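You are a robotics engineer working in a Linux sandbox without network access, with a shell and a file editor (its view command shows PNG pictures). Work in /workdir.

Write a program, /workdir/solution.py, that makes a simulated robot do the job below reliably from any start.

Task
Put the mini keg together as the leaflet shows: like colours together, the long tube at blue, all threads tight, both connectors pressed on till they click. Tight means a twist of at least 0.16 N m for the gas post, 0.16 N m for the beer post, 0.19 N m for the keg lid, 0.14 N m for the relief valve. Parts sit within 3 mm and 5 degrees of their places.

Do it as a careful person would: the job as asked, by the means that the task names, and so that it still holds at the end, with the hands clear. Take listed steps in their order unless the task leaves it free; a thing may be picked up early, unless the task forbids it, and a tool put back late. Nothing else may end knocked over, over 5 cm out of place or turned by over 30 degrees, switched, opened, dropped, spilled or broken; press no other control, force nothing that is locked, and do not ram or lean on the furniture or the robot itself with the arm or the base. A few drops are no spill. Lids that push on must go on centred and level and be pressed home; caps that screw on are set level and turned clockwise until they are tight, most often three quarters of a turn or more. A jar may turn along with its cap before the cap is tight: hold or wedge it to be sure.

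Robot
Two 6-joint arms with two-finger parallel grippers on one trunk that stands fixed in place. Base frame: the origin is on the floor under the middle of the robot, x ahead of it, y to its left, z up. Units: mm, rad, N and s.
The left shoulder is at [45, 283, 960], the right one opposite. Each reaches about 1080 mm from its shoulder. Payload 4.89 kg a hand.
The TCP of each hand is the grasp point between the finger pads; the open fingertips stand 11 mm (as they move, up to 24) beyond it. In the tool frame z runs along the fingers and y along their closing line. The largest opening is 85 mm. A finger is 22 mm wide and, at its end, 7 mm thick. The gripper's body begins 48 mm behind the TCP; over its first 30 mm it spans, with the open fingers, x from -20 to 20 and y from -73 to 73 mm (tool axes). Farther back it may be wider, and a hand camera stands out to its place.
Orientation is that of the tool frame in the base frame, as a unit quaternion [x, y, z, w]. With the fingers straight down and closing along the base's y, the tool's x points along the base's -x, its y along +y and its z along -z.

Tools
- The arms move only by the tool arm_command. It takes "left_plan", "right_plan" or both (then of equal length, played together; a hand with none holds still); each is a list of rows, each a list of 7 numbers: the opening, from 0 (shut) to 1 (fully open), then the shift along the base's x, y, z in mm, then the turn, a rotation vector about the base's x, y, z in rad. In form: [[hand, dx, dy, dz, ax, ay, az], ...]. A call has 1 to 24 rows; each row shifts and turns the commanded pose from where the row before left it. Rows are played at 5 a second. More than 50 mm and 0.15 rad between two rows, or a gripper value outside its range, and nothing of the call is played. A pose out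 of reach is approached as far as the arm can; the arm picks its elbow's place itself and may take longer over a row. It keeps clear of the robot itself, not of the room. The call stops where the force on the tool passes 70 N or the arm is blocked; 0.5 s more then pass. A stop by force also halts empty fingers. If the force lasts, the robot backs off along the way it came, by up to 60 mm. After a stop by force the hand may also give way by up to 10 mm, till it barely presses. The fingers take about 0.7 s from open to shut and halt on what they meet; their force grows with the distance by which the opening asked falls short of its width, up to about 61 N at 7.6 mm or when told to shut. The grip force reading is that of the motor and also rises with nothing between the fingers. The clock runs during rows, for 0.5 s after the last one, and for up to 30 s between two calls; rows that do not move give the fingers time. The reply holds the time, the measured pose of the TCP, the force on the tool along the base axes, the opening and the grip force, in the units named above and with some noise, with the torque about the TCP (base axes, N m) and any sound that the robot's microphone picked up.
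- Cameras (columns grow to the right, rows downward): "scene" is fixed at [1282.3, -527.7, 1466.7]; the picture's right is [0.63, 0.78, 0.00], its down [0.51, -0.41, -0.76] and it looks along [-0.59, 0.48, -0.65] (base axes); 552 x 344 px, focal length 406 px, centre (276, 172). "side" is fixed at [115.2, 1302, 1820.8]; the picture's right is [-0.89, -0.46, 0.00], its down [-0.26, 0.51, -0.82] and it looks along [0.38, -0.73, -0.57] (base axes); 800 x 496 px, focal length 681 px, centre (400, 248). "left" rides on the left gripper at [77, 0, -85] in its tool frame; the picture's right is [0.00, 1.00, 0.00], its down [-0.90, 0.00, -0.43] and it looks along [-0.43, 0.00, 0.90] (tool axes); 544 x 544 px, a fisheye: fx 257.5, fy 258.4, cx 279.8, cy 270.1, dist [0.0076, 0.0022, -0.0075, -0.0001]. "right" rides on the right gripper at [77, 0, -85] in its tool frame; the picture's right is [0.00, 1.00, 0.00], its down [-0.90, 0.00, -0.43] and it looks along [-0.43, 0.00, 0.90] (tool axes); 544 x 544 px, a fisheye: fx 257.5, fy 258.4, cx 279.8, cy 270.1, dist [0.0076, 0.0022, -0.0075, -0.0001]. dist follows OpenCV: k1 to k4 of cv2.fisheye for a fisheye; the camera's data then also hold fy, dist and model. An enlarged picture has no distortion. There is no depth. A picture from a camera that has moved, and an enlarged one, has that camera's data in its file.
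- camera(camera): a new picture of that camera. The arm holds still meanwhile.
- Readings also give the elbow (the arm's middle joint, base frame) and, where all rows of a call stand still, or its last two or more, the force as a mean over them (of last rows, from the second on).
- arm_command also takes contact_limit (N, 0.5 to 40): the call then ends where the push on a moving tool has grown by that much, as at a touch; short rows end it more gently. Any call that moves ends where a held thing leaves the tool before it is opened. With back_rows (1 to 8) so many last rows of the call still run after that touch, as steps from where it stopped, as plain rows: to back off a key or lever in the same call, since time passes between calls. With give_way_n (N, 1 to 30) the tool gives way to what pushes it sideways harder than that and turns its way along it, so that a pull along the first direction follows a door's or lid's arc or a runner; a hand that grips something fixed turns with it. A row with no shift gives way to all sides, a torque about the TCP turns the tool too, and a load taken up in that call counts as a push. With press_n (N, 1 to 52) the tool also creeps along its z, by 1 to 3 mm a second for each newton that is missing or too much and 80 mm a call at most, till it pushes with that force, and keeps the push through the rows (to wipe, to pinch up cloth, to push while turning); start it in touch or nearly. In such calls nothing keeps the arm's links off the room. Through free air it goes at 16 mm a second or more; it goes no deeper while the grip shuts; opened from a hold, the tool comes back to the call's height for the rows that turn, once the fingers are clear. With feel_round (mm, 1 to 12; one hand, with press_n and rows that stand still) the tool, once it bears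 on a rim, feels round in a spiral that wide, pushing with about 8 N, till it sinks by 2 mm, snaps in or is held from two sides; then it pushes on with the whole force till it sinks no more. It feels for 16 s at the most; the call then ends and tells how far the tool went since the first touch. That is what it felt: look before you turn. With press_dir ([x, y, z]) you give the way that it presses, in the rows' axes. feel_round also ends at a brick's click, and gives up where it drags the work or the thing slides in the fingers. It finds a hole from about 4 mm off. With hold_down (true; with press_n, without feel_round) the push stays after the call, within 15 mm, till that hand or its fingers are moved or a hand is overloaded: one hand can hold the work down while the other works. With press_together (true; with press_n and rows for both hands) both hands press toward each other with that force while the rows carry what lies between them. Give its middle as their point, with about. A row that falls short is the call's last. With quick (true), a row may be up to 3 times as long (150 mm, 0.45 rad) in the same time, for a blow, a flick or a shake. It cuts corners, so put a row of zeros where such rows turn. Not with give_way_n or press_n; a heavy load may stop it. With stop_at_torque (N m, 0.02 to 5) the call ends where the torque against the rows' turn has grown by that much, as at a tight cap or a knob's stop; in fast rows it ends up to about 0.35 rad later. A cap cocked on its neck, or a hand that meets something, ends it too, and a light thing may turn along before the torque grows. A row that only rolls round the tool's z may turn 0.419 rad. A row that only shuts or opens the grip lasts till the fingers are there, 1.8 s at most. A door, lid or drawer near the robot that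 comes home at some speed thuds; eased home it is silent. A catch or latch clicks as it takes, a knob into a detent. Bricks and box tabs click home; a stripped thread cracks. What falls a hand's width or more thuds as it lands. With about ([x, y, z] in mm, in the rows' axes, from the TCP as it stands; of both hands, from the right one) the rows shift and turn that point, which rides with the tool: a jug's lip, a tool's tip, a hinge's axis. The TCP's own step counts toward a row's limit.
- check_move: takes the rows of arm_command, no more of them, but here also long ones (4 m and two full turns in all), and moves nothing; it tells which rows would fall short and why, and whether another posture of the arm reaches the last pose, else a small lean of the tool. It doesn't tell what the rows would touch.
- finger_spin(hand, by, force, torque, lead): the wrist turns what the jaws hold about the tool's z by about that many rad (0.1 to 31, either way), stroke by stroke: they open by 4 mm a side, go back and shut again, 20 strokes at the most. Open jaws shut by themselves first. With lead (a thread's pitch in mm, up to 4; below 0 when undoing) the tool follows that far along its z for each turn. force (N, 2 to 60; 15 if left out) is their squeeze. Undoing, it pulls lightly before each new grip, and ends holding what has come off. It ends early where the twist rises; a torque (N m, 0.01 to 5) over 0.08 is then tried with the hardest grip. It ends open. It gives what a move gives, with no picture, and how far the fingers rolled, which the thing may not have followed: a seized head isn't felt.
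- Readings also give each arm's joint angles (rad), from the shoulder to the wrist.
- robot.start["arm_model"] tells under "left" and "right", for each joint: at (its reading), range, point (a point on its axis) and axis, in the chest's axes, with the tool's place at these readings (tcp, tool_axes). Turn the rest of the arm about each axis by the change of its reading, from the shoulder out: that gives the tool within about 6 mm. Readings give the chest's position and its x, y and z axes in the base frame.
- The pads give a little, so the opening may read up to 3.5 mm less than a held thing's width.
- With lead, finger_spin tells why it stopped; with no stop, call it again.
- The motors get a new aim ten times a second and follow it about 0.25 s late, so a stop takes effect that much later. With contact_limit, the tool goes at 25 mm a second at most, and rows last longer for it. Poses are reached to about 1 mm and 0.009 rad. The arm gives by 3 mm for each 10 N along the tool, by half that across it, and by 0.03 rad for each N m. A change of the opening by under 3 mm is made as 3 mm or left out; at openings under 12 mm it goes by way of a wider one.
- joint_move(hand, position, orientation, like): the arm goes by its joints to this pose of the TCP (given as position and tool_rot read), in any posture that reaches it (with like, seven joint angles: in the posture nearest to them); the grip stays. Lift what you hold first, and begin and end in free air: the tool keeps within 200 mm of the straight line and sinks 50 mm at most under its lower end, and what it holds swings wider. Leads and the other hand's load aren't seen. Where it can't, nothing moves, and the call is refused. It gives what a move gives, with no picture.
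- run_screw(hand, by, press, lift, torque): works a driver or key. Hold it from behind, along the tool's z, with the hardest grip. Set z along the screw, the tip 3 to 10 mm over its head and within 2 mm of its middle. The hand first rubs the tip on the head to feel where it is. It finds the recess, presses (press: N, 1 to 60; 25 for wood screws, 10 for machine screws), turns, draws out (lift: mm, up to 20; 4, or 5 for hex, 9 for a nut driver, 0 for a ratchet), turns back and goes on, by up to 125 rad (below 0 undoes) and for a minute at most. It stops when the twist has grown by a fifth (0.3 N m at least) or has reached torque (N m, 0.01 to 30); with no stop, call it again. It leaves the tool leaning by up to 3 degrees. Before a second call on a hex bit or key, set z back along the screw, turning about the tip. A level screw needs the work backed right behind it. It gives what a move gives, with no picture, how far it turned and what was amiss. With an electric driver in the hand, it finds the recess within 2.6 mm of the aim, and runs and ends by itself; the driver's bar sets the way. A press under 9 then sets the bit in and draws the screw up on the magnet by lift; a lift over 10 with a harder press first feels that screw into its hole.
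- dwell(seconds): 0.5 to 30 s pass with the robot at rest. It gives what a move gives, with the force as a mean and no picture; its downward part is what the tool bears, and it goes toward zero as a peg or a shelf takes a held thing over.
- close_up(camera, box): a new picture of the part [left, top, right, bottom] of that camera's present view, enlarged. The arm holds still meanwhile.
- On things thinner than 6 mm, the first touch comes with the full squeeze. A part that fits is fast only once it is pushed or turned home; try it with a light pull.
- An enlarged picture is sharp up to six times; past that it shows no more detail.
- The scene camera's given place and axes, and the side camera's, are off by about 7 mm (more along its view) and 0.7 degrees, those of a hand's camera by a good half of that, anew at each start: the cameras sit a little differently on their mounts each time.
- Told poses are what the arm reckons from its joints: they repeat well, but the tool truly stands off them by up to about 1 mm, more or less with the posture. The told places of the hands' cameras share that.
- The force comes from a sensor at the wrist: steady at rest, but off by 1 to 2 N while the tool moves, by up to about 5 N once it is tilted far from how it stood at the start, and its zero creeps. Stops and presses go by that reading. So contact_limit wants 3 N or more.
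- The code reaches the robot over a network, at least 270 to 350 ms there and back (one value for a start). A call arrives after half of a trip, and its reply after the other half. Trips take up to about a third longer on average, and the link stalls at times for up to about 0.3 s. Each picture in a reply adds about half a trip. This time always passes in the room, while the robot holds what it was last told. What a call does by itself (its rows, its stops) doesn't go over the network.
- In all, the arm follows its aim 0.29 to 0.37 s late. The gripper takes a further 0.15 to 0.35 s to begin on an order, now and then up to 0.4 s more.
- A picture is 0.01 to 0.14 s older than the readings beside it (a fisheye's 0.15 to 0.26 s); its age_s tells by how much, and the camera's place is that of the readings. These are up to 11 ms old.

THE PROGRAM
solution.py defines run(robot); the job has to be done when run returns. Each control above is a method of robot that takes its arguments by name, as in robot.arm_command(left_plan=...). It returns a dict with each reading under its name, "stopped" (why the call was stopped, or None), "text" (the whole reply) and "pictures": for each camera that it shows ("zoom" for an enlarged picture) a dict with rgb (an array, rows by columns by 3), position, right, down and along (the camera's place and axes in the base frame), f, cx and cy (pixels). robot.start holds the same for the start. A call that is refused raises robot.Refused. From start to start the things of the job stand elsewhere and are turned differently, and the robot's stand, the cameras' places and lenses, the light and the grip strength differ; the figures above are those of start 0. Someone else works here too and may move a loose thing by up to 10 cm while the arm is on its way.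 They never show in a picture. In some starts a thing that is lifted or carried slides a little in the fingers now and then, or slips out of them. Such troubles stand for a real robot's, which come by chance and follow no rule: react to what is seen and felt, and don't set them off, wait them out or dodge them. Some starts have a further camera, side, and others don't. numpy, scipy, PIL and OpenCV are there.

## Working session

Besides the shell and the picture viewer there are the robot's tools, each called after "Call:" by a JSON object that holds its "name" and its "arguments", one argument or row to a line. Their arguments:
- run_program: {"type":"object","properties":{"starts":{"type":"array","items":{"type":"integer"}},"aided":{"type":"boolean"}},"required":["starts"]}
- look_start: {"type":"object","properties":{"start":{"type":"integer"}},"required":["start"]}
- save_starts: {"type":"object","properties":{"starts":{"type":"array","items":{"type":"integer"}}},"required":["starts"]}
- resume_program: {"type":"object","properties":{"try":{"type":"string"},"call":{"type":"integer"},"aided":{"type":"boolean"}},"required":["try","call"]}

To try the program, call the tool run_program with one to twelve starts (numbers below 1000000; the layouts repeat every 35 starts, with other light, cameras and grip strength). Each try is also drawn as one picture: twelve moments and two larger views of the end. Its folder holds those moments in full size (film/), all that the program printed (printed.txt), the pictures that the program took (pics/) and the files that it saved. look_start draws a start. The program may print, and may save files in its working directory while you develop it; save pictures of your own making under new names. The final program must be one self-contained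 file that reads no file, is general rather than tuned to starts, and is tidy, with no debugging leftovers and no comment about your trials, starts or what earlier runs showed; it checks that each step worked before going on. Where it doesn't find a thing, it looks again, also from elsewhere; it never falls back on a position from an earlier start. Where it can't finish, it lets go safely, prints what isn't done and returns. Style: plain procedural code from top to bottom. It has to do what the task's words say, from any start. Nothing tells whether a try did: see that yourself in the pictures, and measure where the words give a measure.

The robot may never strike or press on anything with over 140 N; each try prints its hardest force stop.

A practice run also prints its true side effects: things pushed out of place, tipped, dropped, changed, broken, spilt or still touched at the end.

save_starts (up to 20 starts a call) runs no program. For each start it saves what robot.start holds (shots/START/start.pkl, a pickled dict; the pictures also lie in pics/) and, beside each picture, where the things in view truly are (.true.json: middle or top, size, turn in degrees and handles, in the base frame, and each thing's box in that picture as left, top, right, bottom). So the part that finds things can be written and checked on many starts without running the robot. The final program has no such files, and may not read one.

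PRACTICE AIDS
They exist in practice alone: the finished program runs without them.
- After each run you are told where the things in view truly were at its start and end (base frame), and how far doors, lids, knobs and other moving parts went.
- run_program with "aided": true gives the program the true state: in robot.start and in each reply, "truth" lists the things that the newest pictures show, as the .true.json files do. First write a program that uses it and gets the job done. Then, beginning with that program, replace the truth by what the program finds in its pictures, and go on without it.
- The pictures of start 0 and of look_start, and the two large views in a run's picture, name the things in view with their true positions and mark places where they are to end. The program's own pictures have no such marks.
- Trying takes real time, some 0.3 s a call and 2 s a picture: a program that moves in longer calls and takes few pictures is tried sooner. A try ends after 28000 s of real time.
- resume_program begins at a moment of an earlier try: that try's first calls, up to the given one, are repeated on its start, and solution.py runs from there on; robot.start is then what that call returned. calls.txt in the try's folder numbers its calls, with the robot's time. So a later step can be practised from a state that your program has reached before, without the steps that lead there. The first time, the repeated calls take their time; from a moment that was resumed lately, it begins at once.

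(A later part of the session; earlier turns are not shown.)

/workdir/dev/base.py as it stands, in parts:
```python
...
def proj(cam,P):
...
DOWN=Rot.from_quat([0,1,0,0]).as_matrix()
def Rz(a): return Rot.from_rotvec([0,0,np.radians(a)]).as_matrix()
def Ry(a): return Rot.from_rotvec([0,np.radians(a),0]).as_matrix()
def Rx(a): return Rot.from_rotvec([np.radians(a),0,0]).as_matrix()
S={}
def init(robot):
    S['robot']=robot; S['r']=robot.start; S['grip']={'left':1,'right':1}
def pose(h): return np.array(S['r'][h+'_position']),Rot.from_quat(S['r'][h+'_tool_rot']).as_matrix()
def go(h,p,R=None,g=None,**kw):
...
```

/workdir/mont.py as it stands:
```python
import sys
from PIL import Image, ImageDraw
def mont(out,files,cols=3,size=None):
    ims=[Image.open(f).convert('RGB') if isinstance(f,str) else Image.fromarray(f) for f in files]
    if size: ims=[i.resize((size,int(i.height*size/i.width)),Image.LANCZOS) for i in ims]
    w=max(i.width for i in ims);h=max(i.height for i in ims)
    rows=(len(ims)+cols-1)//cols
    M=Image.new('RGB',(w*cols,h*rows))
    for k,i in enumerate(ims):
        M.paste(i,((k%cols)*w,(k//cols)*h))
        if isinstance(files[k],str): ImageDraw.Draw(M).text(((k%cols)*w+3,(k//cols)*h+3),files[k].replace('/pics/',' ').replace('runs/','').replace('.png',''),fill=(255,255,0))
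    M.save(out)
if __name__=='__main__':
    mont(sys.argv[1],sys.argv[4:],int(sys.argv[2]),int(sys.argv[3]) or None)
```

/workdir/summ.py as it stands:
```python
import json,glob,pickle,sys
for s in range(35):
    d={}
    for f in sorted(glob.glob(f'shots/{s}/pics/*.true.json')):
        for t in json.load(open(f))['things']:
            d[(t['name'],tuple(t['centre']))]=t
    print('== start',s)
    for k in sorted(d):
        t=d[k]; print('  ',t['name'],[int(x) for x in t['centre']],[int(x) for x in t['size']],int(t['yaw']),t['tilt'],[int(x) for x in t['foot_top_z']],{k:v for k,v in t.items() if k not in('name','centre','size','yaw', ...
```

View /workdir/pics/m.png

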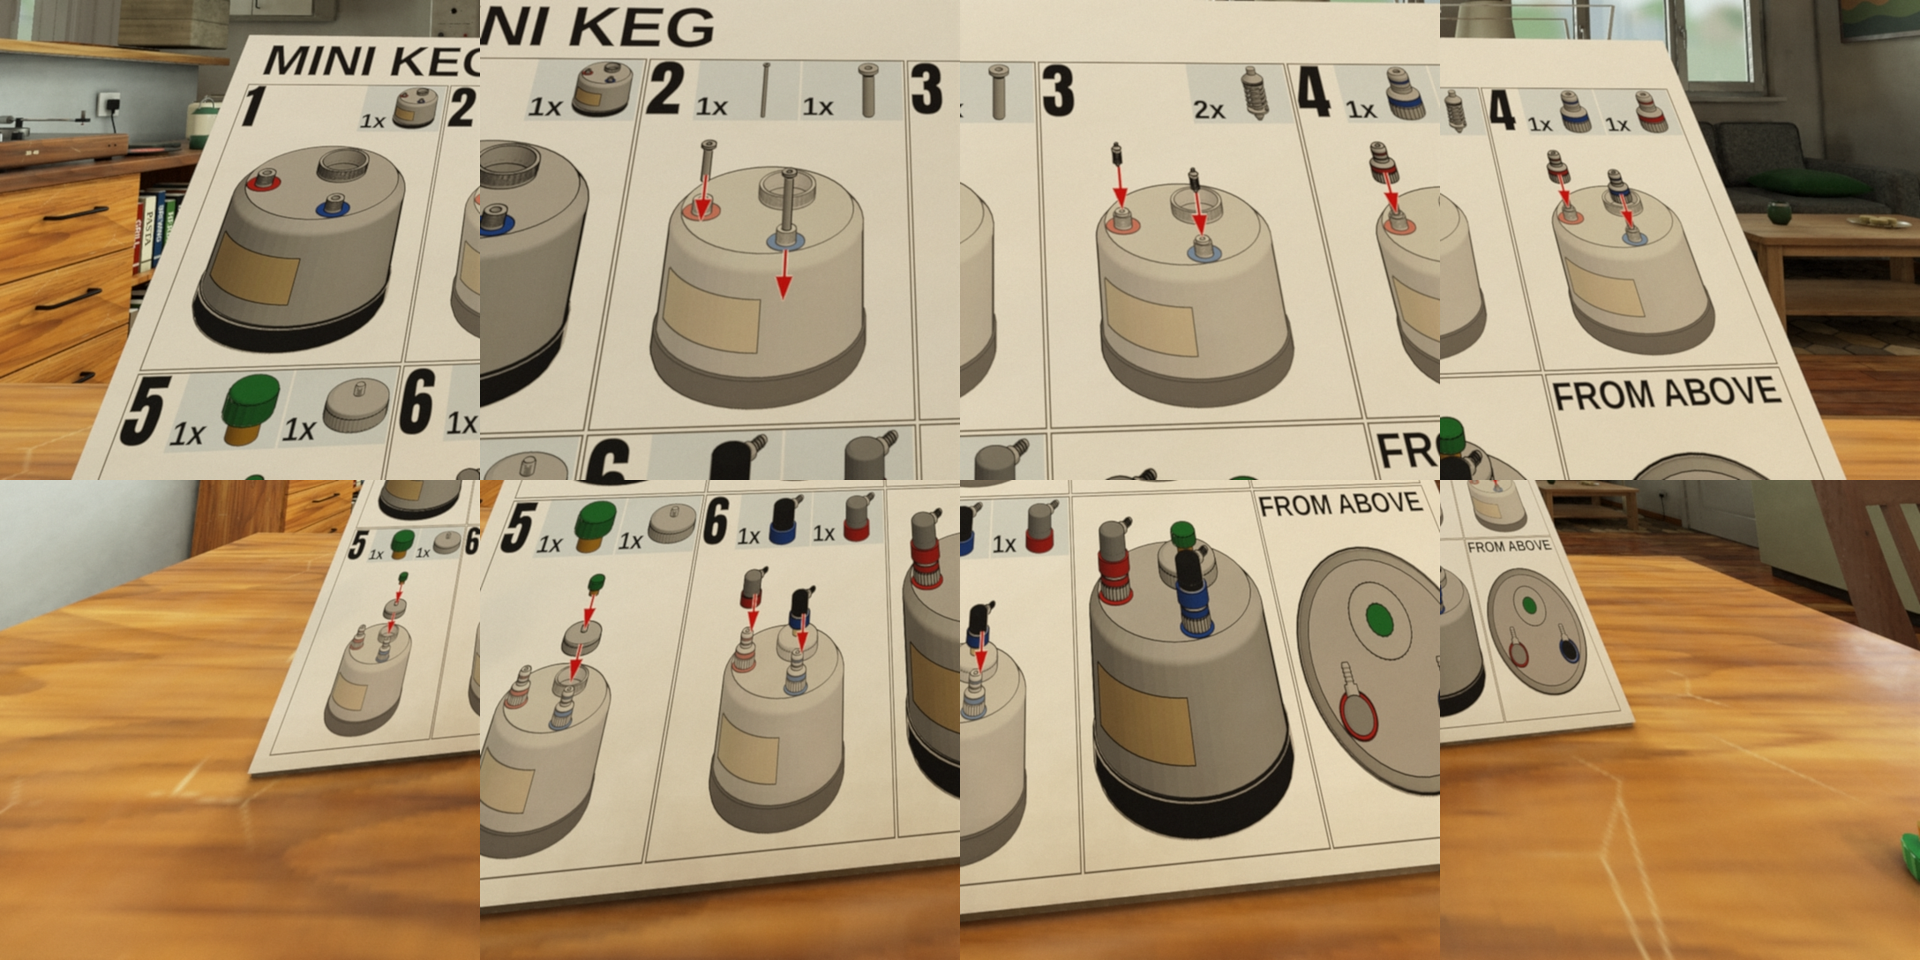

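View /workdir/pics/m2.png

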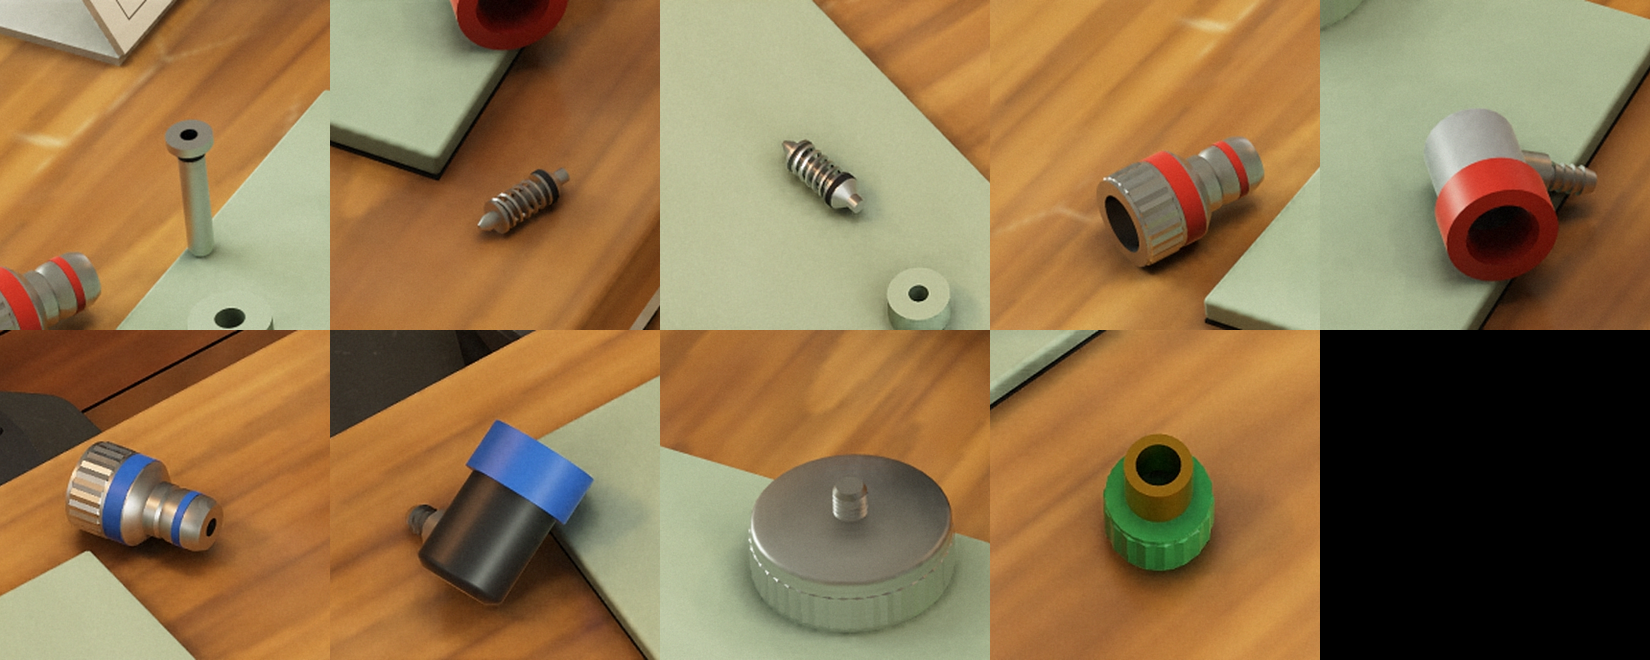

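```bash
cd /workdir
python3 summ.py | awk '/start (23|26|31)$/{p=1;print;next}/== start/{p=0}p' | cut -c1-70; python3 mont.py pics/m.png 4 440 shots/{2,5,9,13,17,20,23,26,31,29,33,34}/pics/000_scene.png
```

```text
== start 23
   beer connector [375, -540, 755] [31, 50, 42] -31 96 [736, 775] 
   beer fitting board [408, -692, 762] [160, 260, 44] -131 0 [740, 784
   beer post [394, -650, 762] [27, 27, 43] 2 90 [744, 780] 
   gas connector [867, -201, 756] [31, 50, 42] 121 79 [731, 781] 
   gas post [669, -263, 754] [27, 27, 43] -46 90 [740, 767] 
   keg lid [762, -215, 764] [58, 58, 30] 95 0 [749, 779] 
   long dip tube [449, -782, 819] [14, 12, 141] -131 0 [749, 890] 
   mini keg [583, -500, 817] [174, 174, 154] -156 0 [740, 894] 
   pastry ball [-77, -1011, 836] [52, 52, 33] 38 0 [820, 853] 
   pastry ball [-28, -1061, 836] [52, 52, 33] -4 0 [820, 853] 
   poppet [323, -695, 754] [9, 9, 30] -80 90 [748, 759] 
   poppet [813, -403, 755] [9, 9, 30] 124 0 [740, 770] 
   relief valve [413, -768, 762] [25, 25, 26] -157 0 [749, 775] 
   short dip tube [900, -369, 770] [14, 12, 43] 70 0 [749, 792] 
   sponge [15, -919, 836] [95, 65, 32] -45 0 [820, 852] 
== start 26
   beer connector [677, -270, 760] [31, 50, 42] -168 95 [736, 784] 
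   beer fitting board [796, -234, 762] [160, 260, 44] -106 0 [740, 784
   beer post [745, -344, 753] [27, 27, 43] -82 90 [735, 771] 
   gas connector [698, 287, 760] [31, 50, 42] 35 95 [736, 784] 
   gas post [877, 279, 762] [27, 27, 43] 87 90 [744, 780] 
   keg lid [796, 317, 764] [58, 58, 30] 86 0 [749, 779] 
   long dip tube [871, -297, 819] [14, 12, 141] -106 0 [749, 890] 
   mini keg [804, 78, 817] [174, 174, 154] -131 0 [740, 894] 
   poppet [765, -234, 754] [9, 9, 30] 123 90 [748, 759] 
   poppet [920, 343, 745] [9, 9, 30] 105 90 [738, 751] 
   relief valve [858, -227, 762] [25, 25, 26] 164 0 [749, 775] 
   short dip tube [828, 401, 770] [14, 12, 43] 10 0 [749, 792] 
== start 31
   beer connector [280, -621, 758] [31, 50, 42] 103 99 [728, 787] 
   beer fitting board [407, -683, 762] [160, 260, 44] -137 0 [740, 784
   beer post [507, -799, 753] [27, 27, 43] -2 90 [735, 771] 
   gas connector [784, -92, 753] [31, 50, 42] 140 82 [725, 781] 
   gas post [887, -256, 762] [27, 27, 43] 107 90 [744, 780] 
   keg lid [950, -220, 764] [58, 58, 30] -52 0 [749, 779] 
   long dip tube [439, -776, 819] [14, 12, 141] -137 0 [749, 890] 
   mini keg [644, -515, 817] [174, 174, 154] -37 0 [740, 894] 
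   pastry ball [-42, -976, 836] [52, 52, 33] 38 0 [820, 853] 
   pastry ball [7, -1025, 836] [52, 52, 33] -4 0 [820, 853] 
   poppet [417, -525, 755] [9, 9, 30] -150 0 [740, 770] 
   poppet [823, -283, 754] [9, 9, 30] 65 90 [748, 759] 
   relief valve [370, -567, 762] [25, 25, 26] -45 0 [749, 775] 
   short dip tube [910, -303, 770] [14, 12, 43] 179 0 [749, 792] 
   sponge [50, -884, 836] [95, 65, 32] -45 0 [820, 852] Traceback (most recent call last):
  File "/workdir/summ.py", line 9, in <module>
    t=d[k]; print('  ',t['name'],[int(x) for x in t['centre']],[int(x) for x in t['size']],int(t['yaw']),t['tilt'],[int(x) for x in t['foot_top_z']],{k:v for k,v in t.items() if k not in('name','centre','size','yaw','tilt','foot_top_z','box')} or '')
                                                                                ~^^^^^^^^
KeyError: 'size'
```

View /workdir/pics/m.png

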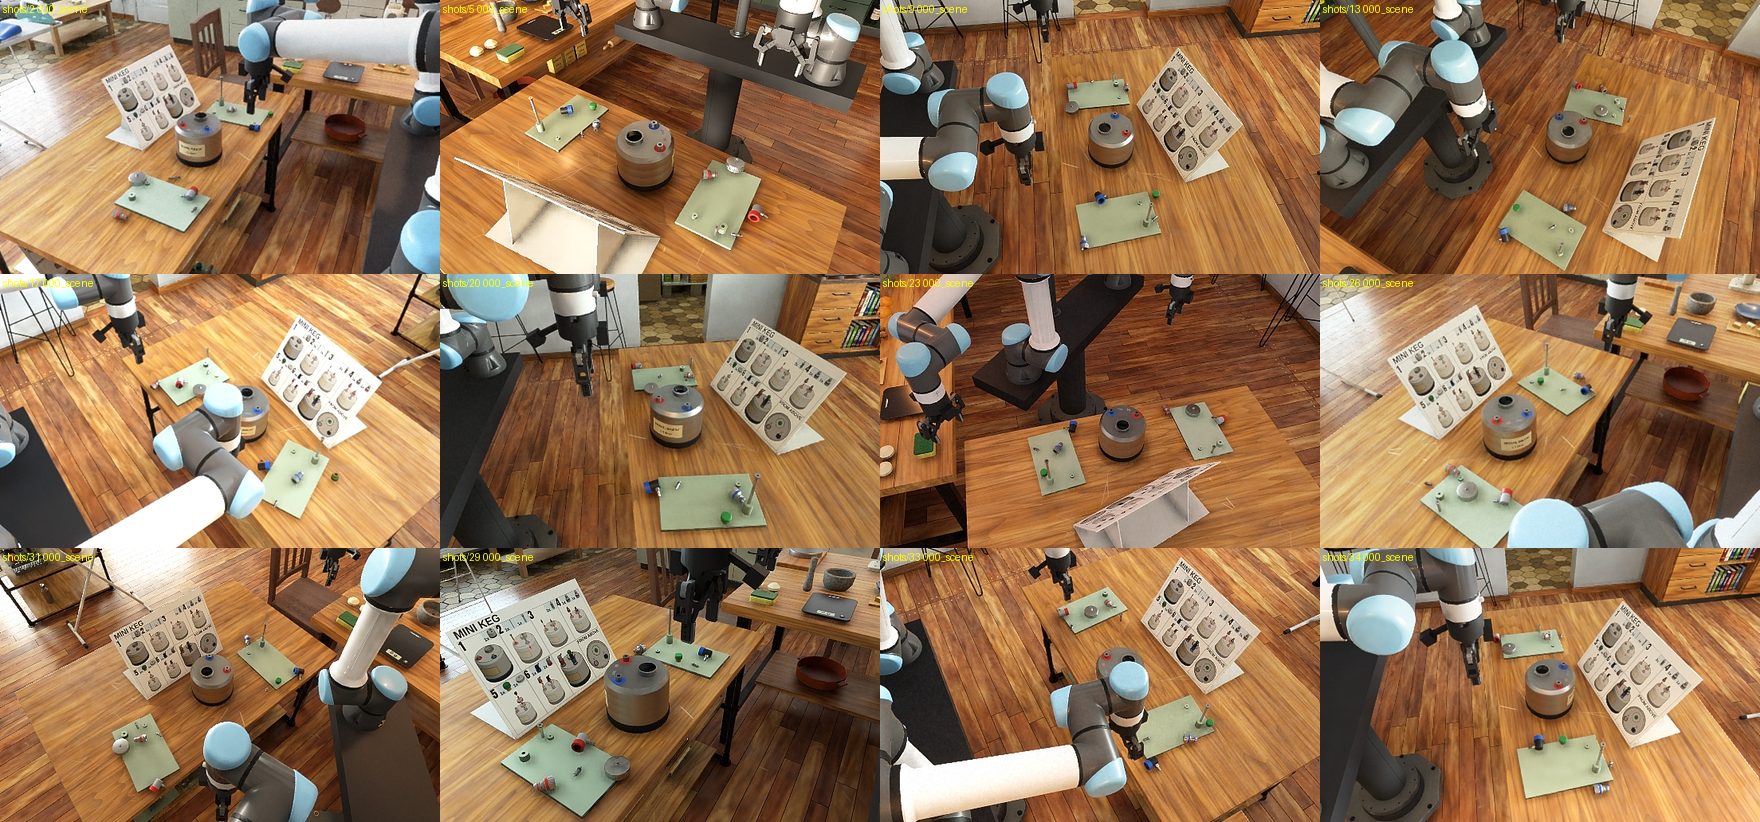

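```bash
cd /workdir; python3 - <<'E'
import pickle,numpy as np
from scipy.spatial.transform import Rotation as Rot
np.set_printoptions(precision=3,suppress=True,linewidth=200)
for s in [0,1,2,3,4,5,23,26,31]:
    d=pickle.load(open(f'shots/{s}/start.pkl','rb'))
    for h in ('left','right'):
        R=Rot.from_quat(d[h+'_tool_rot']).as_matrix(); c=d['pictures'][h]; m=d['arm_model'][h]
        print(s,h,R.T@(c['position']-d[h+'_position']),R.T@c['along'],R.T@c['right'],c['cx'],c['cy'],np.array(m['tcp'])+d['chest position']-d[h+'_position'],d[h+'_joint angles'])
E
cat dev/base.py > solution.py; cat >> solution.py <<'E'
CAM=np.array([77,0,-85.]); AL=np.array([-.43,0,.9028])
def aim(h,P,dist,R):
    return go(h,np.array(P)-R@(CAM+AL*dist),R)
def run(robot):
    init(robot)
    D=[]
    def shot(h,tag,box=None):
        r=robot.close_up(camera=h,box=box) if box else robot.camera(camera=h)
        c=dict(r['pictures']['zoom' if box else h]); c['tag']=tag;c['hand']=h
        c['read']={k:v for k,v in S['r'].items() if k not in('pictures','text')}; c['keys']=list(r)
        D.append(c); return c
    for h,P in (('left',[760,300,749]),('right',[740,-280,749])):
        for R in (DOWN,Rz(90)@DOWN,DOWN,Rz(-90)@DOWN,Ry(25)@DOWN,Ry(45)@DOWN,Rx(25)@DOWN,Rx(-25)@DOWN,Ry(-15)@DOWN):
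            aim(h,P,370,R); S['r']=robot.dwell(seconds=0.6)
            shot(h,'cal'); shot(h,'calz',[130,120,430,420])
        for g in (1,0.5,0.2,0):
            S['r']=robot.arm_command(**{h+'_plan':[[g,0,0,0,0,0,0]]*3})
            shot(h,'fing'); shot(h,'fingz',[170,250,390,470])
        go(h,[600,P[1],1000],DOWN,1)
    for t in robot.start['truth']:
        if max(t['size'])>180: continue
        P=np.array(t['centre']); h='left' if P[1]>0 else 'right'
        dist=175 if t['name']!='mini keg' else 230
        half=45 if t['name']!='mini keg' else 100
        if max(t['size'])>100: P[2]=880
        if t['name']=='relief valve': dist=260
        for R in (Ry(15)@DOWN,Rz(60)@DOWN,Rz(-60)@DOWN,Ry(-15)@DOWN):
            p=P-R@(CAM+AL*dist)
            q,_=pose(h)
            go(h,[q[0],q[1],max(q[2],950)]); go(h,[p[0],p[1],max(p[2],950)],R)
            if h=='right' and np.hypot(p[0]-867,p[1]+308)<110: p[2]=max(p[2],915)
            go(h,p,R); S['r']=robot.dwell(seconds=0.6)
            p,R=pose(h)
            c=dict(robot.start['pictures'][h],position=p+R@CAM,right=R[:,1],along=R@AL,down=np.cross(R@AL,R[:,1]))
            u,v=proj(c,P)
            shot(h,t['name'],[int(u-half),int(v-half),int(u+half),int(v+half)])['P']=P
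        q,_=pose(h); go(h,[q[0],q[1],980]); go(h,[600,300 if h=='left' else -300,1000],DOWN)
    pickle.dump(D,open('data.pkl','wb'))
E
```

```text
0 left [ 77.7  -0.1 -84.8] [-0.431 -0.001  0.902] [-0.     1.     0.001] 279.8 270.1 [ 0.1  0.  -0.1] [0.11, 0.117, 0.0, 1.723, 1.84, 1.571, 0.11]
0 right [ 75.768   0.6   -83.749] [-0.431  0.     0.903] [-0.001  1.    -0.001] 279.8 270.1 [-0.1 -0.1 -0.3] [-0.003, -0.016, 0.0, 1.824, 1.806, 1.571, -0.003]
1 left [ 76.    0.2 -84.9] [-0.429 -0.002  0.903] [-0.001  1.     0.002] 279.8 270.1 [0.  0.  0.1] [0.197, 0.063, 0.0, 1.796, 1.859, 1.571, 0.195]
1 right [ 78.399  -0.357 -83.9  ] [-0.429 -0.001  0.903] [0.    1.    0.001] 279.8 270.1 [-0.3  0.3  0.1] [0.047, 0.061, 0.0, 1.576, 1.637, 1.571, 0.049]
2 left [ 78.3  -1.1 -84.2] [-0.43   0.002  0.903] [ 0.001  1.    -0.001] 279.8 270.1 [ 0.3 -0.3 -0.2] [0.265, 0.115, 0.0, 1.655, 1.77, 1.571, 0.265]
2 right [ 77.6   1.6 -83.7] [-0.43   0.001  0.903] [ 0.     1.    -0.001] 279.8 270.1 [ 0.1 -0.2 -0.1] [0.01, 0.253, 0.0, 1.531, 1.784, 1.571, 0.01]
3 left [ 77.8    -0.669 -84.699] [-0.431  0.001  0.902] [ 0.002  1.    -0.001] 279.8 270.1 [ 0.1 -0.  -0.2] [0.23, 0.075, 0.0, 1.679, 1.754, 1.569, 0.23]
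3 right [ 75.8   0.8 -83.7] [-0.43   0.001  0.903] [ 0.002  1.    -0.001] 279.8 270.1 [-0.1  0.   0.2] [0.204, 0.045, 0.0, 1.681, 1.726, 1.571, 0.204]
4 left [ 76.1  -0.4 -84.9] [-0.43  -0.001  0.903] [-0.002  1.    -0.   ] 279.8 270.1 [-0.3 -0.1 -0.3] [0.148, -0.017, 0.0, 1.693, 1.677, 1.571, 0.148]
4 right [ 78.3  -0.3 -83.9] [-0.429  0.     0.903] [-0.002  1.    -0.001] 279.8 270.1 [-0.1 -0.1 -0.2] [0.093, -0.073, 0.0, 1.752, 1.679, 1.571, 0.093]
5 left [ 75.7  -0.2 -85.1] [-0.43  -0.001  0.903] [0.001 1.    0.001] 279.8 270.1 [ 0.1 -0.1 -0.1] [-0.115, 0.021, 0.0, 1.707, 1.728, 1.571, -0.115]
5 right [ 82.   -0.1 -81.9] [-0.429 -0.     0.903] [0.001 1.    0.001] 279.8 270.1 [ 0.  -0.3 -0.2] [-0.037, 0.225, 0.0, 1.597, 1.822, 1.571, -0.037]
23 left [ 77.1  -1.1 -84.9] [-0.429  0.     0.903] [-0.  1. -0.] 279.8 270.1 [-0.1 -0.3  0. ] [0.546, 0.435, 0.0, 1.306, 1.74, 1.571, 0.546]
23 right [ 76.7   1.5 -83.7] [-0.429 -0.001  0.903] [-0.001  1.     0.   ] 279.8 270.1 [-0.4 -0.1  0. ] [-1.543, 0.04, 0.0, 1.77, 1.81, 1.571, -1.543]
26 left [ 77.002  -1.046 -84.8  ] [-0.43  -0.001  0.903] [-0.001  1.     0.   ] 279.8 270.1 [-0.2 -0.2 -0.2] [-0.878, -0.269, 0.0, 2.08, 1.812, 1.571, -0.878]
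26 right [ 77.    1.4 -84. ] [-0.43  -0.     0.903] [-0.  1.  0.] 279.8 270.1 [ 0.   0.  -0.1] [0.188, 0.197, 0.0, 1.6, 1.798, 1.571, 0.188]
31 left [ 77.4  -0.2 -84.6] [-0.431 -0.001  0.902] [-0.     1.     0.001] 279.8 270.1 [ 0.1  0.1 -0.3] [0.522, 0.403, 0.0, 1.325, 1.726, 1.571, 0.522]
31 right [ 75.667   0.851 -84.049] [-0.432 -0.002  0.902] [-0.001  1.     0.001] 279.8 270.1 [-0.3  0.   0. ] [-1.545, 0.073, 0.0, 1.78, 1.854, 1.573, -1.545]
```

Call:
{"name": "run_program", "arguments": {
  "starts": [0,35],
  "aided": true
}}

```text
start 0: the program ran to its end; ended at 500 s after 340 calls; force stops 0; side effects: none; picture: runs/006_start0/film.png
truly, at the start (base frame, mm): mini keg middle [779.0, 29.0, 817.0], turned 40.0 degrees; short dip tube middle [917.0, 303.0, 770.0], turned 114.0 degrees; poppet middle [632.0, 366.0, 745.0], turned -21.0 degrees; long dip tube middle [867.0, -308.0, 819.0], turned -91.0 degrees; poppet middle [821.0, -223.0, 754.0], turned 96.0 degrees; gas post middle [945.0, 352.0, 753.0], turned -22.0 degrees; gas connector middle [667.0, 299.0, 759.0], turned -128.0 degrees; beer post middle [650.0, -161.0, 753.0], turned 114.0 degrees; beer connector middle [666.0, -358.0, 756.0], turned -118.0 degrees; keg lid middle [779.0, 240.0, 764.0], turned -52.0 degrees; relief valve middle [957.0, -271.0, 753.0], turned -53.0 degrees; gas fitting board middle [793.0, 295.0, 753.0], turned -86.0 degrees; beer fitting board middle [778.0, -266.0, 762.0], turned -91.0 degrees
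truly, at the end (base frame, mm): mini keg middle [779.0, 29.0, 817.0], turned 40.0 degrees; short dip tube middle [917.0, 303.0, 770.0], turned 114.0 degrees; poppet middle [632.0, 366.0, 745.0], turned -21.0 degrees; long dip tube middle [867.0, -308.0, 819.0], turned -91.0 degrees; poppet middle [821.0, -223.0, 754.0], turned 96.0 degrees; gas post middle [945.0, 352.0, 753.0], turned -22.0 degrees; gas connector middle [667.0, 299.0, 759.0], turned -128.0 degrees; beer post middle [650.0, -161.0, 753.0], turned 114.0 degrees; beer connector middle [666.0, -358.0, 756.0], turned -118.0 degrees; keg lid middle [779.0, 240.0, 764.0], turned -52.0 degrees; relief valve middle [957.0, -271.0, 753.0], turned -53.0 degrees; beer fitting board middle [778.0, -266.0, 762.0], turned -91.0 degrees; gas fitting board middle [793.0, 295.0, 753.0], turned -86.0 degrees; sponge middle [660.0, -690.0, 836.0], turned 0.0 degrees
truly, parts that move: kitchen scale tare button slides from 0 (shut) to 2 (open) mm: -0 at the start, -0 to -0 on the way, -0 at the end; pizza box left lid wing turns from 90 (shut) to 0 (open) degrees: 0 at the start, 0 to 0 on the way, 0 at the end; pizza box lid turns from 90 (shut) to 0 (open) degrees: 0 at the start, 0 to 0 on the way, 0 at the end

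start 35: the program ran to its end; ended at 507 s after 340 calls; force stops 0; side effects: none; picture: runs/006_start35/film.png
truly, at the start (base frame, mm): mini keg middle [779.0, 29.0, 817.0], turned 40.0 degrees; short dip tube middle [917.0, 303.0, 770.0], turned 114.0 degrees; poppet middle [632.0, 366.0, 745.0], turned -21.0 degrees; long dip tube middle [867.0, -308.0, 819.0], turned -91.0 degrees; poppet middle [821.0, -223.0, 754.0], turned 96.0 degrees; gas post middle [945.0, 352.0, 753.0], turned -22.0 degrees; gas connector middle [667.0, 299.0, 759.0], turned -128.0 degrees; beer post middle [650.0, -161.0, 753.0], turned 114.0 degrees; beer connector middle [666.0, -358.0, 756.0], turned -118.0 degrees; keg lid middle [779.0, 240.0, 764.0], turned -52.0 degrees; relief valve middle [957.0, -271.0, 753.0], turned -53.0 degrees; beer fitting board middle [778.0, -266.0, 762.0], turned -91.0 degrees
truly, at the end (base frame, mm): mini keg middle [779.0, 29.0, 817.0], turned 40.0 degrees; short dip tube middle [917.0, 303.0, 770.0], turned 114.0 degrees; poppet middle [632.0, 366.0, 745.0], turned -21.0 degrees; long dip tube middle [867.0, -308.0, 819.0], turned -91.0 degrees; poppet middle [821.0, -223.0, 754.0], turned 96.0 degrees; gas post middle [945.0, 352.0, 753.0], turned -22.0 degrees; gas connector middle [667.0, 299.0, 759.0], turned -128.0 degrees; beer post middle [650.0, -161.0, 753.0], turned 114.0 degrees; beer connector middle [666.0, -358.0, 756.0], turned -118.0 degrees; keg lid middle [779.0, 240.0, 764.0], turned -52.0 degrees; relief valve middle [957.0, -271.0, 753.0], turned -53.0 degrees; beer fitting board middle [778.0, -266.0, 762.0], turned -91.0 degrees; gas fitting board middle [793.0, 295.0, 753.0], turned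 -86.0 degrees; sponge middle [660.0, -690.0, 836.0], turned 0.0 degrees
truly, parts that move: kitchen scale tare button slides from 0 (shut) to 2 (open) mm: -0 at the start, -0 to -0 on the way, -0 at the end
```

```bash
cd /workdir; ls -la runs/*/ | grep -v json | tail -22; df -h . | tail -1
```

```text
total 85412
drwxr-xr-x 4 agent agent     4096 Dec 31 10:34 .
drwxr-xr-x 7 agent agent     4096 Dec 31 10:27 ..
-rw-r--r-- 1 agent agent     7255 Jan  1  1970 calls.txt
-rw-r--r-- 1 agent agent 85503120 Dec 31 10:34 data.pkl
drwxr-xr-x 2 agent agent     4096 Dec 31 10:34 film
-rw-r--r-- 1 agent agent  1917718 Jan  1  1970 film.png
drwxr-xr-x 2 agent agent    12288 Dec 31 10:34 pics
-rw-r--r-- 1 agent agent        0 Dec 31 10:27 printed.txt
-rw-r--r-- 1 agent agent     3824 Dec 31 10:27 solution.py

runs/006_start35/:
total 85416
drwxr-xr-x 4 agent agent     4096 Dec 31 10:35 .
drwxr-xr-x 7 agent agent     4096 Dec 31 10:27 ..
-rw-r--r-- 1 agent agent     7256 Jan  1  1970 calls.txt
-rw-r--r-- 1 agent agent 85503554 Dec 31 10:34 data.pkl
drwxr-xr-x 2 agent agent     4096 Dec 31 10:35 film
-rw-r--r-- 1 agent agent  1921568 Jan  1  1970 film.png
drwxr-xr-x 2 agent agent    12288 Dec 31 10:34 pics
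-rw-r--r-- 1 agent agent        0 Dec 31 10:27 printed.txt
-rw-r--r-- 1 agent agent     3824 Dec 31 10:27 solution.py
/dev/vda        252G  1.9G   80G   3% /
```

```bash
cd /workdir; python3 - <<'E'
import pickle,numpy as np
from scipy.spatial.transform import Rotation as Rot
from mont import mont
np.set_printoptions(precision=2,suppress=True,linewidth=200)
for s in (0,35):
  D=pickle.load(open(f'runs/006_start{s}/data.pkl','rb'))
  print(D[0]['keys'], list(D[0]['read']))
  for c in D:
    if c['tag'] in('cal',):
        h=c['hand'];d=c['read']
        Rc=np.array([c['right'],c['down'],c['along']]).T
        a=np.arcsin(.43); M=np.array([[0,1,0],[-np.cos(a),0,-np.sin(a)],[-np.sin(a),0,np.cos(a)]]).T
        R=Rc@M.T
        R2=Rot.from_quat(d[h+'_tool_rot']).as_matrix()
        if s==0 or h=='left': print(h,R.T@(c['position']-d[h+'_position']),c['position']-d[h+'_position']-R@[77,0,-85],np.degrees(Rot.from_matrix(R.T@R2).as_rotvec()),d[h+'_wrist_force'],d[h+'_wrist_torque'])
  print([c['read'][c['hand']+'_gripper_width'] for c in D if c['tag']=='fing'])
D=pickle.load(open(f'runs/006_start0/data.pkl','rb'))
mont('pics/m.png',[c['rgb'] for c in D if 'P' in c][::2]+[c['rgb'] for c in D if c['tag']=='fingz'][5:7],6,300)
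E
```

```text
['stopped', 'text', 'taken', 'truth', 'pictures'] ['stopped', 'time_s', 'left_position', 'left_tool_rot', 'left_wrist_force', 'left_mean force', 'left_wrist_torque', 'left_gripper_width', 'left_gripper_force', 'left_joint angles', 'left_elbow', 'right_position', 'right_tool_rot', 'right_wrist_force', 'right_mean force', 'right_wrist_torque', 'right_gripper_width', 'right_gripper_force', 'right_joint angles', 'right_elbow', 'chest position', 'chest axes', 'truth']
left [ 77.82  -0.42 -84.78] [-0.82 -0.43 -0.22] [-0.06 -0.06 -0.02] [0.0, -0.3, 0.1] [0.03, 0.01, 0.0]
left [ 76.89   0.8  -85.05] [-0.79  0.12  0.04] [-0.02  0.05 -0.03] [0.3, 0.0, -0.2] [-0.03, 0.04, 0.0]
left [ 77.43   0.01 -84.97] [-0.44  0.   -0.03] [-0.02 -0.02  0.03] [1.0, -0.8, 0.0] [0.1, 0.15, 0.01]
left [ 76.51  -0.78 -84.88] [-0.78 -0.5  -0.14] [-0.07  0.04 -0.03] [0.6, -1.0, -0.1] [0.11, 0.09, 0.01]
left [ 77.57  -0.39 -84.68] [-0.66 -0.39 -0.06] [-0.04  0.   -0.07] [-0.7, 0.0, 1.1] [0.0, -0.14, 0.0]
left [ 77.76  -0.22 -84.37] [-0.97 -0.23 -0.21] [-0.06  0.03  0.04] [-1.6, -0.7, 0.9] [0.09, -0.27, 0.0]
left [ 77.5    0.02 -85.21] [-0.5  -0.07  0.18] [-0.07 -0.03  0.05] [0.4, 0.4, -0.6] [-0.01, 0.06, 0.05]
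left [ 77.45  -0.52 -84.73] [-0.45 -0.59 -0.04] [-0.02 -0.01  0.08] [1.2, -1.3, -0.5] [0.14, 0.15, -0.07]
left [ 77.58  -0.01 -85.17] [-0.6  -0.01  0.01] [-0.02  0.05 -0.04] [1.5, 0.0, -0.6] [-0.02, 0.19, -0.01]
right [ 75.92   0.69 -83.7 ] [ 1.09  0.69 -1.31] [ 0.03  0.04 -0.05] [-0.6, -0.3, 0.1] [0.06, -0.09, 0.02]
right [ 76.2   -0.97 -83.89] [ 0.97  0.81 -1.11] [-0.03  0.06  0.02] [-0.3, 0.0, 0.0] [0.0, -0.02, 0.0]
right [ 75.68   0.68 -84.01] [ 1.33  0.67 -1.  ] [ 0.08 -0.08  0.02] [0.1, 0.0, -0.2] [0.0, 0.02, 0.02]
right [ 77.42   0.93 -84.06] [ 0.92  0.42 -0.94] [-0.08 -0.05 -0.1 ] [-0.3, 0.2, -0.1] [-0.03, -0.04, 0.04]
right [ 75.45   0.19 -84.46] [ 1.17  0.18 -1.15] [ 0.04  0.07 -0.04] [-0.8, 1.0, 0.8] [-0.15, -0.09, 0.07]
right [ 75.61   0.73 -84.36] [ 0.91  0.73 -1.23] [-0.   -0.06 -0.06] [-0.4, 0.9, 1.1] [-0.11, -0.1, 0.08]
right [ 75.72   0.3  -83.72] [ 1.27  0.81 -1.05] [-0.02  0.    0.05] [-0.1, -0.3, 0.1] [0.0, 0.04, -0.02]
right [ 76.     0.77 -84.37] [ 1.01  0.41 -0.91] [-0.03 -0.02 -0.05] [-0.2, 0.5, -0.9] [-0.05, -0.04, 0.06]
right [ 75.87   0.64 -83.7 ] [ 1.41  0.63 -0.96] [-0.03  0.02  0.03] [0.6, -0.2, -1.2] [0.03, 0.04, 0.03]
[85.2, 43.2, 17.2, 0.0, 85.2, 42.4, 17.2, 0.0]
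['stopped', 'text', 'taken', 'truth', 'pictures'] ['stopped', 'time_s', 'left_position', 'left_tool_rot', 'left_wrist_force', 'left_mean force', 'left_wrist_torque', 'left_gripper_width', 'left_gripper_force', 'left_joint angles', 'left_elbow', 'right_position', 'right_tool_rot', 'right_wrist_force', 'right_mean force', 'right_wrist_torque', 'right_gripper_width', 'right_gripper_force', 'right_joint angles', 'right_elbow', 'chest position', 'chest axes', 'truth']
left [ 76.64   1.02 -85.05] [0.36 1.02 0.06] [-0.04  0.04 -0.08] [0.0, -0.2, 0.0] [0.02, 0.0, 0.03]
left [ 75.86  -0.13 -84.82] [ 0.13  1.15 -0.18] [-0.04 -0.08 -0.09] [-0.3, 0.1, -0.1] [-0.01, -0.03, 0.0]
left [ 76.7    0.74 -85.11] [0.29 0.74 0.12] [ 0.02  0.09 -0.05] [0.3, -0.2, 0.1] [0.03, 0.05, 0.0]
left [ 77.64   0.25 -85.05] [0.25 0.64 0.06] [ 0.05  0.04 -0.08] [0.2, -0.1, 0.2] [0.0, 0.01, 0.0]
left [ 76.94   0.72 -85.02] [ 0.08  0.71 -0.02] [-0.01  0.18 -0.11] [0.3, 0.3, -0.7] [-0.03, 0.07, 0.03]
left [ 76.65   0.91 -84.9 ] [ 0.27  0.9  -0.23] [ 0.    0.11 -0.13] [0.2, 0.1, 0.0] [0.01, 0.0, 0.01]
left [ 76.32   0.95 -85.1 ] [0.67 0.82 0.5 ] [-0.    0.16 -0.  ] [0.2, 0.7, -0.8] [-0.05, 0.05, 0.02]
left [ 76.29   0.49 -85.19] [ 0.71  0.52 -0.04] [ 0.03  0.09 -0.17] [0.2, 0.0, 0.6] [0.04, -0.02, -0.01]
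left [ 76.65   0.56 -84.88] [ 0.38  0.57 -0.04] [-0.01  0.13 -0.11] [0.1, 0.4, -0.1] [-0.05, 0.04, -0.01]
[85.1, 42.8, 16.8, 0.0, 85.1, 42.3, 17.6, 0.0]
```

View /workdir/pics/m.png

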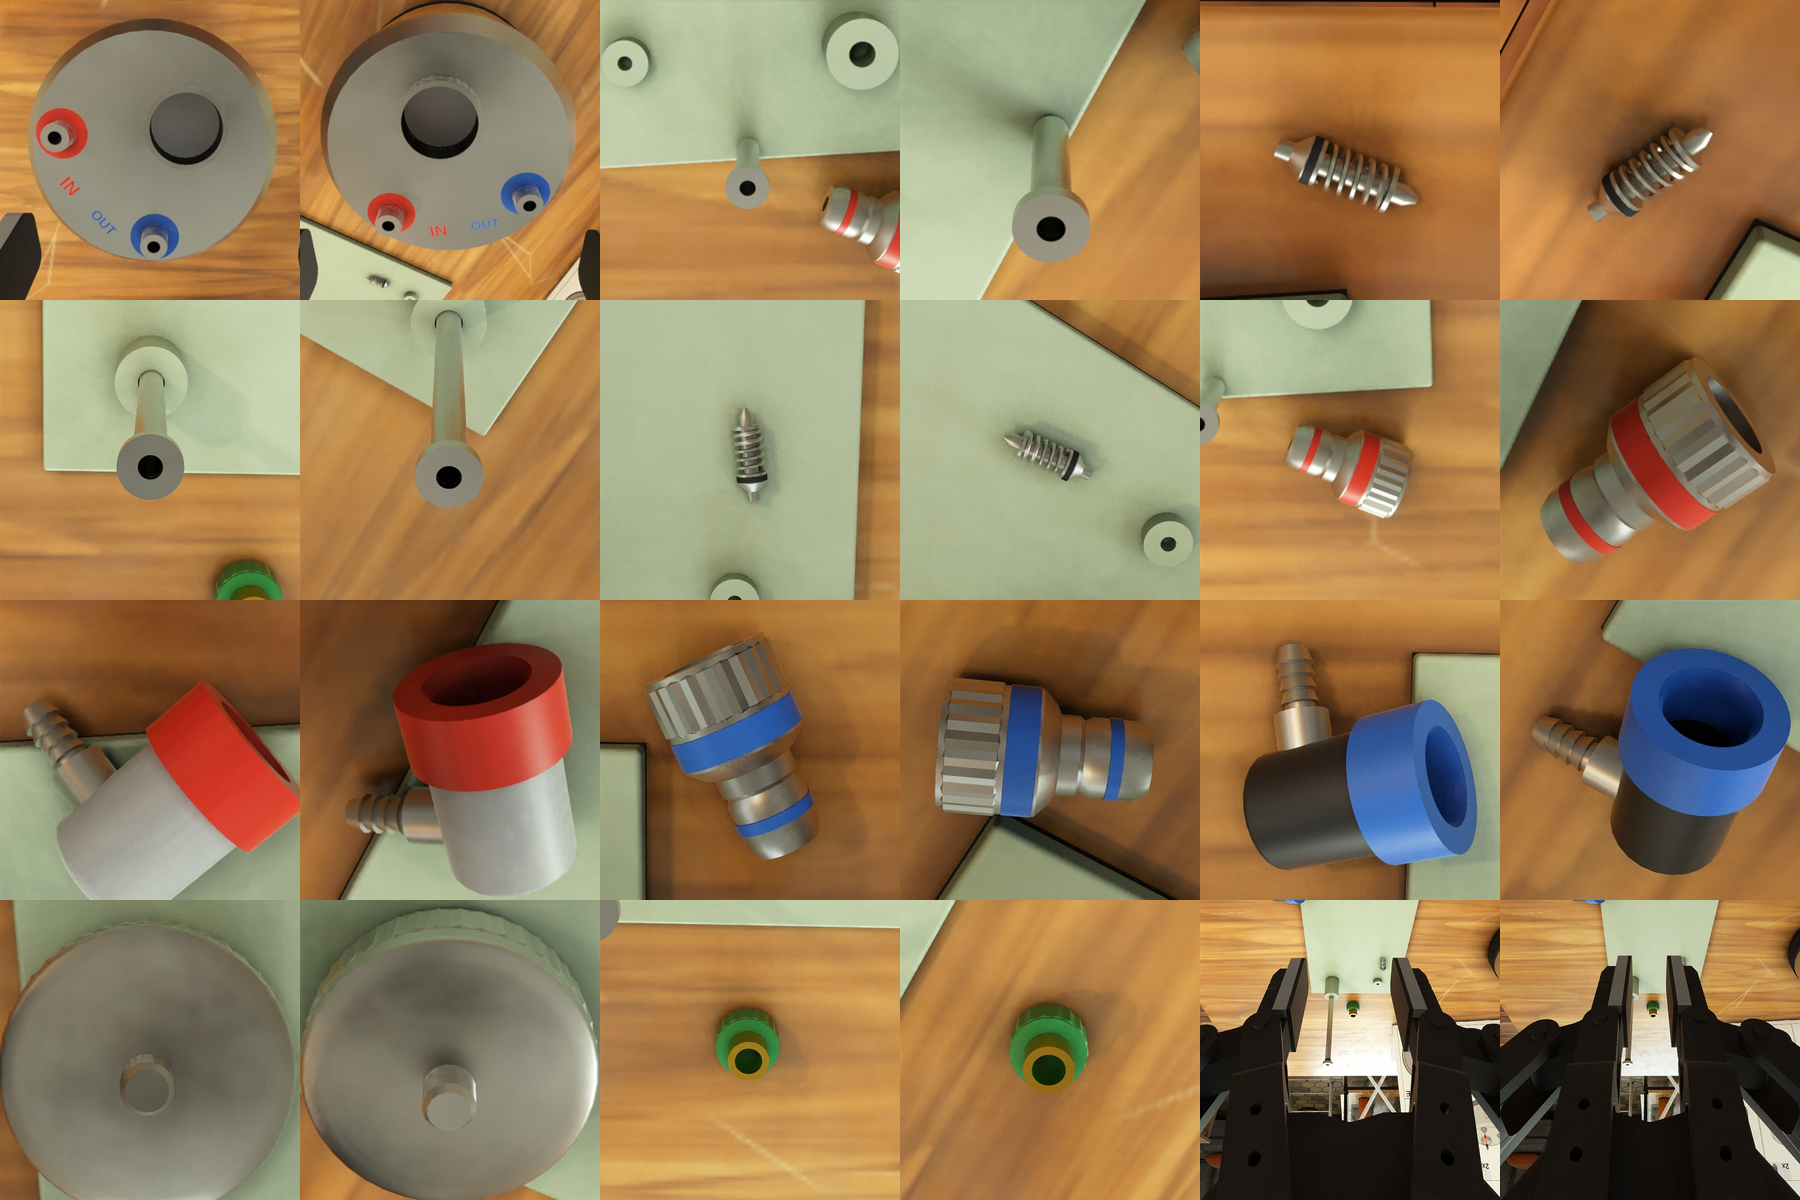

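```bash
cd /workdir; cat > dev/ba.py <<'E'
import pickle,numpy as np,cv2,sys,time
from scipy.spatial.transform import Rotation as Rot
from scipy.optimize import least_squares
np.set_printoptions(precision=2,suppress=True,linewidth=200)
a=np.arcsin(.43); M=np.array([[0,1,0],[-np.cos(a),0,-np.sin(a)],[-np.sin(a),0,np.cos(a)]]).T
def rays(c,uv,off=0.5):
    x=(uv[:,0]+off-c['cx'])/c['f']; y=(uv[:,1]+off-c['cy'])/c.get('fy',c['f'])
    if c.get('model')=='fisheye':
        td=np.hypot(x,y); th=td.copy(); k=c['dist']
        for i in range(8): th=td/(1+k[0]*th**2+k[1]*th**4+k[2]*th**6+k[3]*th**8)
        s=np.sin(th)/td
        return np.stack([x*s,y*s,np.cos(th)],1)
    d=np.stack([x,y,np.ones_like(x)],1); return d/np.linalg.norm(d,axis=1)[:,None]
def calib(C,mode,off=0.5,verbose=False):
    sift=cv2.SIFT_create(1500,contrastThreshold=0.012)
    for c in C:
        if 'kp' not in c:
            k,c['des']=sift.detectAndCompute(cv2.cvtColor(c['rgb'],cv2.COLOR_RGB2GRAY),None); c['kp']=np.array([p.pt for p in k])
        c['ray']=rays(c,c['kp'],off)
        h=c['hand']; R=np.array([c['right'],c['down'],c['along']]).T@M.T
        if mode==2: R=Rot.from_quat(c['read'][h+'_tool_rot']).as_matrix()
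        c['R']=R; c['p']=c['position']-R@[77,0,-85] if mode==0 else np.array(c['read'][h+'_position'])
    I,J,A,B=[],[],[],[]
    for i in range(len(C)):
        for j in range(i):
            for m,n in cv2.BFMatcher().knnMatch(C[i]['des'],C[j]['des'],k=2):
                if m.distance<.75*n.distance: I.append(i);J.append(j);A.append(C[i]['ray'][m.queryIdx]);B.append(C[j]['ray'][m.trainIdx])
    I,J,A,B=map(np.array,(I,J,A,B)); Rs=np.array([c['R'] for c in C]); ps=np.array([c['p'] for c in C])
    def geo(x):
        Q=Rs@(Rot.from_rotvec(x[3:6]/57.3).as_matrix()@M); o=ps+Rs@(x[:3]+[77,0,-85])
        if len(x)>6:
            e=x[6:].reshape(-1,6); o=o+e[:,:3]; Q=Rot.from_rotvec(e[:,3:]/57.3).as_matrix()@Q
        u=np.einsum('nij,nj->ni',Q[I],A); v=np.einsum('nij,nj->ni',Q[J],B); b=o[J]-o[I]
        n=np.cross(u,v); s=np.linalg.norm(n,axis=1)+1e-9
        t=np.sum(np.cross(b,v)*n,1)/s**2
        return np.sum(b*n,1)/s,t,o[I]+u*t[:,None],s
    x=np.zeros(6)
    for lim in (12,3,1.5):
        e,t,P,s=geo(x); ok=(abs(e)<lim)&(t>150)&(t<700)&(s>.12)&(abs(P[:,2]-745)<60)
        x=least_squares(lambda x:geo(x)[0][ok],x,loss='soft_l1',f_scale=.2).x
    e,t,P,s=geo(x); k=ok&(abs(P[:,2]-740)<5)&(s>.3)
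    print(' mode',mode,'off',off,'n',ok.sum(),x,'mad',np.round(np.median(abs(e[ok])),3),'z',np.percentile(P[k,2],[25,50,75]))
    if verbose:
        y=least_squares(lambda y:np.r_[geo(y)[0][ok],(y[6:].reshape(-1,6)*[1,1,1,5,5,5]).ravel()],np.r_[x,np.zeros(6*len(C))],loss='soft_l1',f_scale=.2).x
        print('  free',y[:6],np.round(np.median(abs(geo(y)[0][ok])),3),y[6:].reshape(-1,6).std(0))
    return x
if __name__=='__main__':
  for s in (0,35):
    D=pickle.load(open(f'runs/006_start{s}/data.pkl','rb'))
    for h in('left','right'):
        for tag in('cal','calz'):
            C=[c for c in D if c['tag']==tag and c['hand']==h]
            print(s,h,tag)
            calib(C,0,.5,tag=='calz');calib(C,1,.5,tag=='calz')
            if tag=='cal':calib(C,0,0)
            else: calib([C[i] for i in (1,3,5,8)],0)
E
time python3 dev/ba.py
```

```text
0 left cal
 mode 0 off 0.5 n 1103 [-77.26   0.35 169.1    0.06   0.03   0.28] mad 0.383 z [741.81 743.03 744.11]
 mode 1 off 0.5 n 1102 [-76.42   0.07 167.35   0.01   0.05   0.27] mad 0.403 z [741.33 742.75 744.04]
 mode 0 off 0 n 1127 [-73.85   0.58 161.62  -0.01  -0.04   0.23] mad 0.398 z [741.82 743.09 744.17]
0 left calz
numpy/_core/fromnumeric.py:3860: RuntimeWarning: Mean of empty slice.
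  return _methods._mean(a, axis=axis, dtype=dtype,
numpy/_core/_methods.py:144: RuntimeWarning: invalid value encountered in scalar divide
  ret = ret.dtype.type(ret / rcount)
Traceback (most recent call last):
  File "/workdir/dev/ba.py", line 54, in <module>
    calib(C,0,.5,tag=='calz');calib(C,1,.5,tag=='calz')
    ~~~~~^^^^^^^^^^^^^^^^^^^^
  File "/workdir/dev/ba.py", line 42, in calib
    print(' mode',mode,'off',off,'n',ok.sum(),x,'mad',np.round(np.median(abs(e[ok])),3),'z',np.percentile(P[k,2],[25,50,75]))
                                                                                            ~~~~~~~~~~~~~^^^^^^^^^^^^^^^^^^^
IndexError: index -1 is out of bounds for axis 0 with size 0

real	0m4.827s
user	0m7.577s
sys	0m0.224s
```

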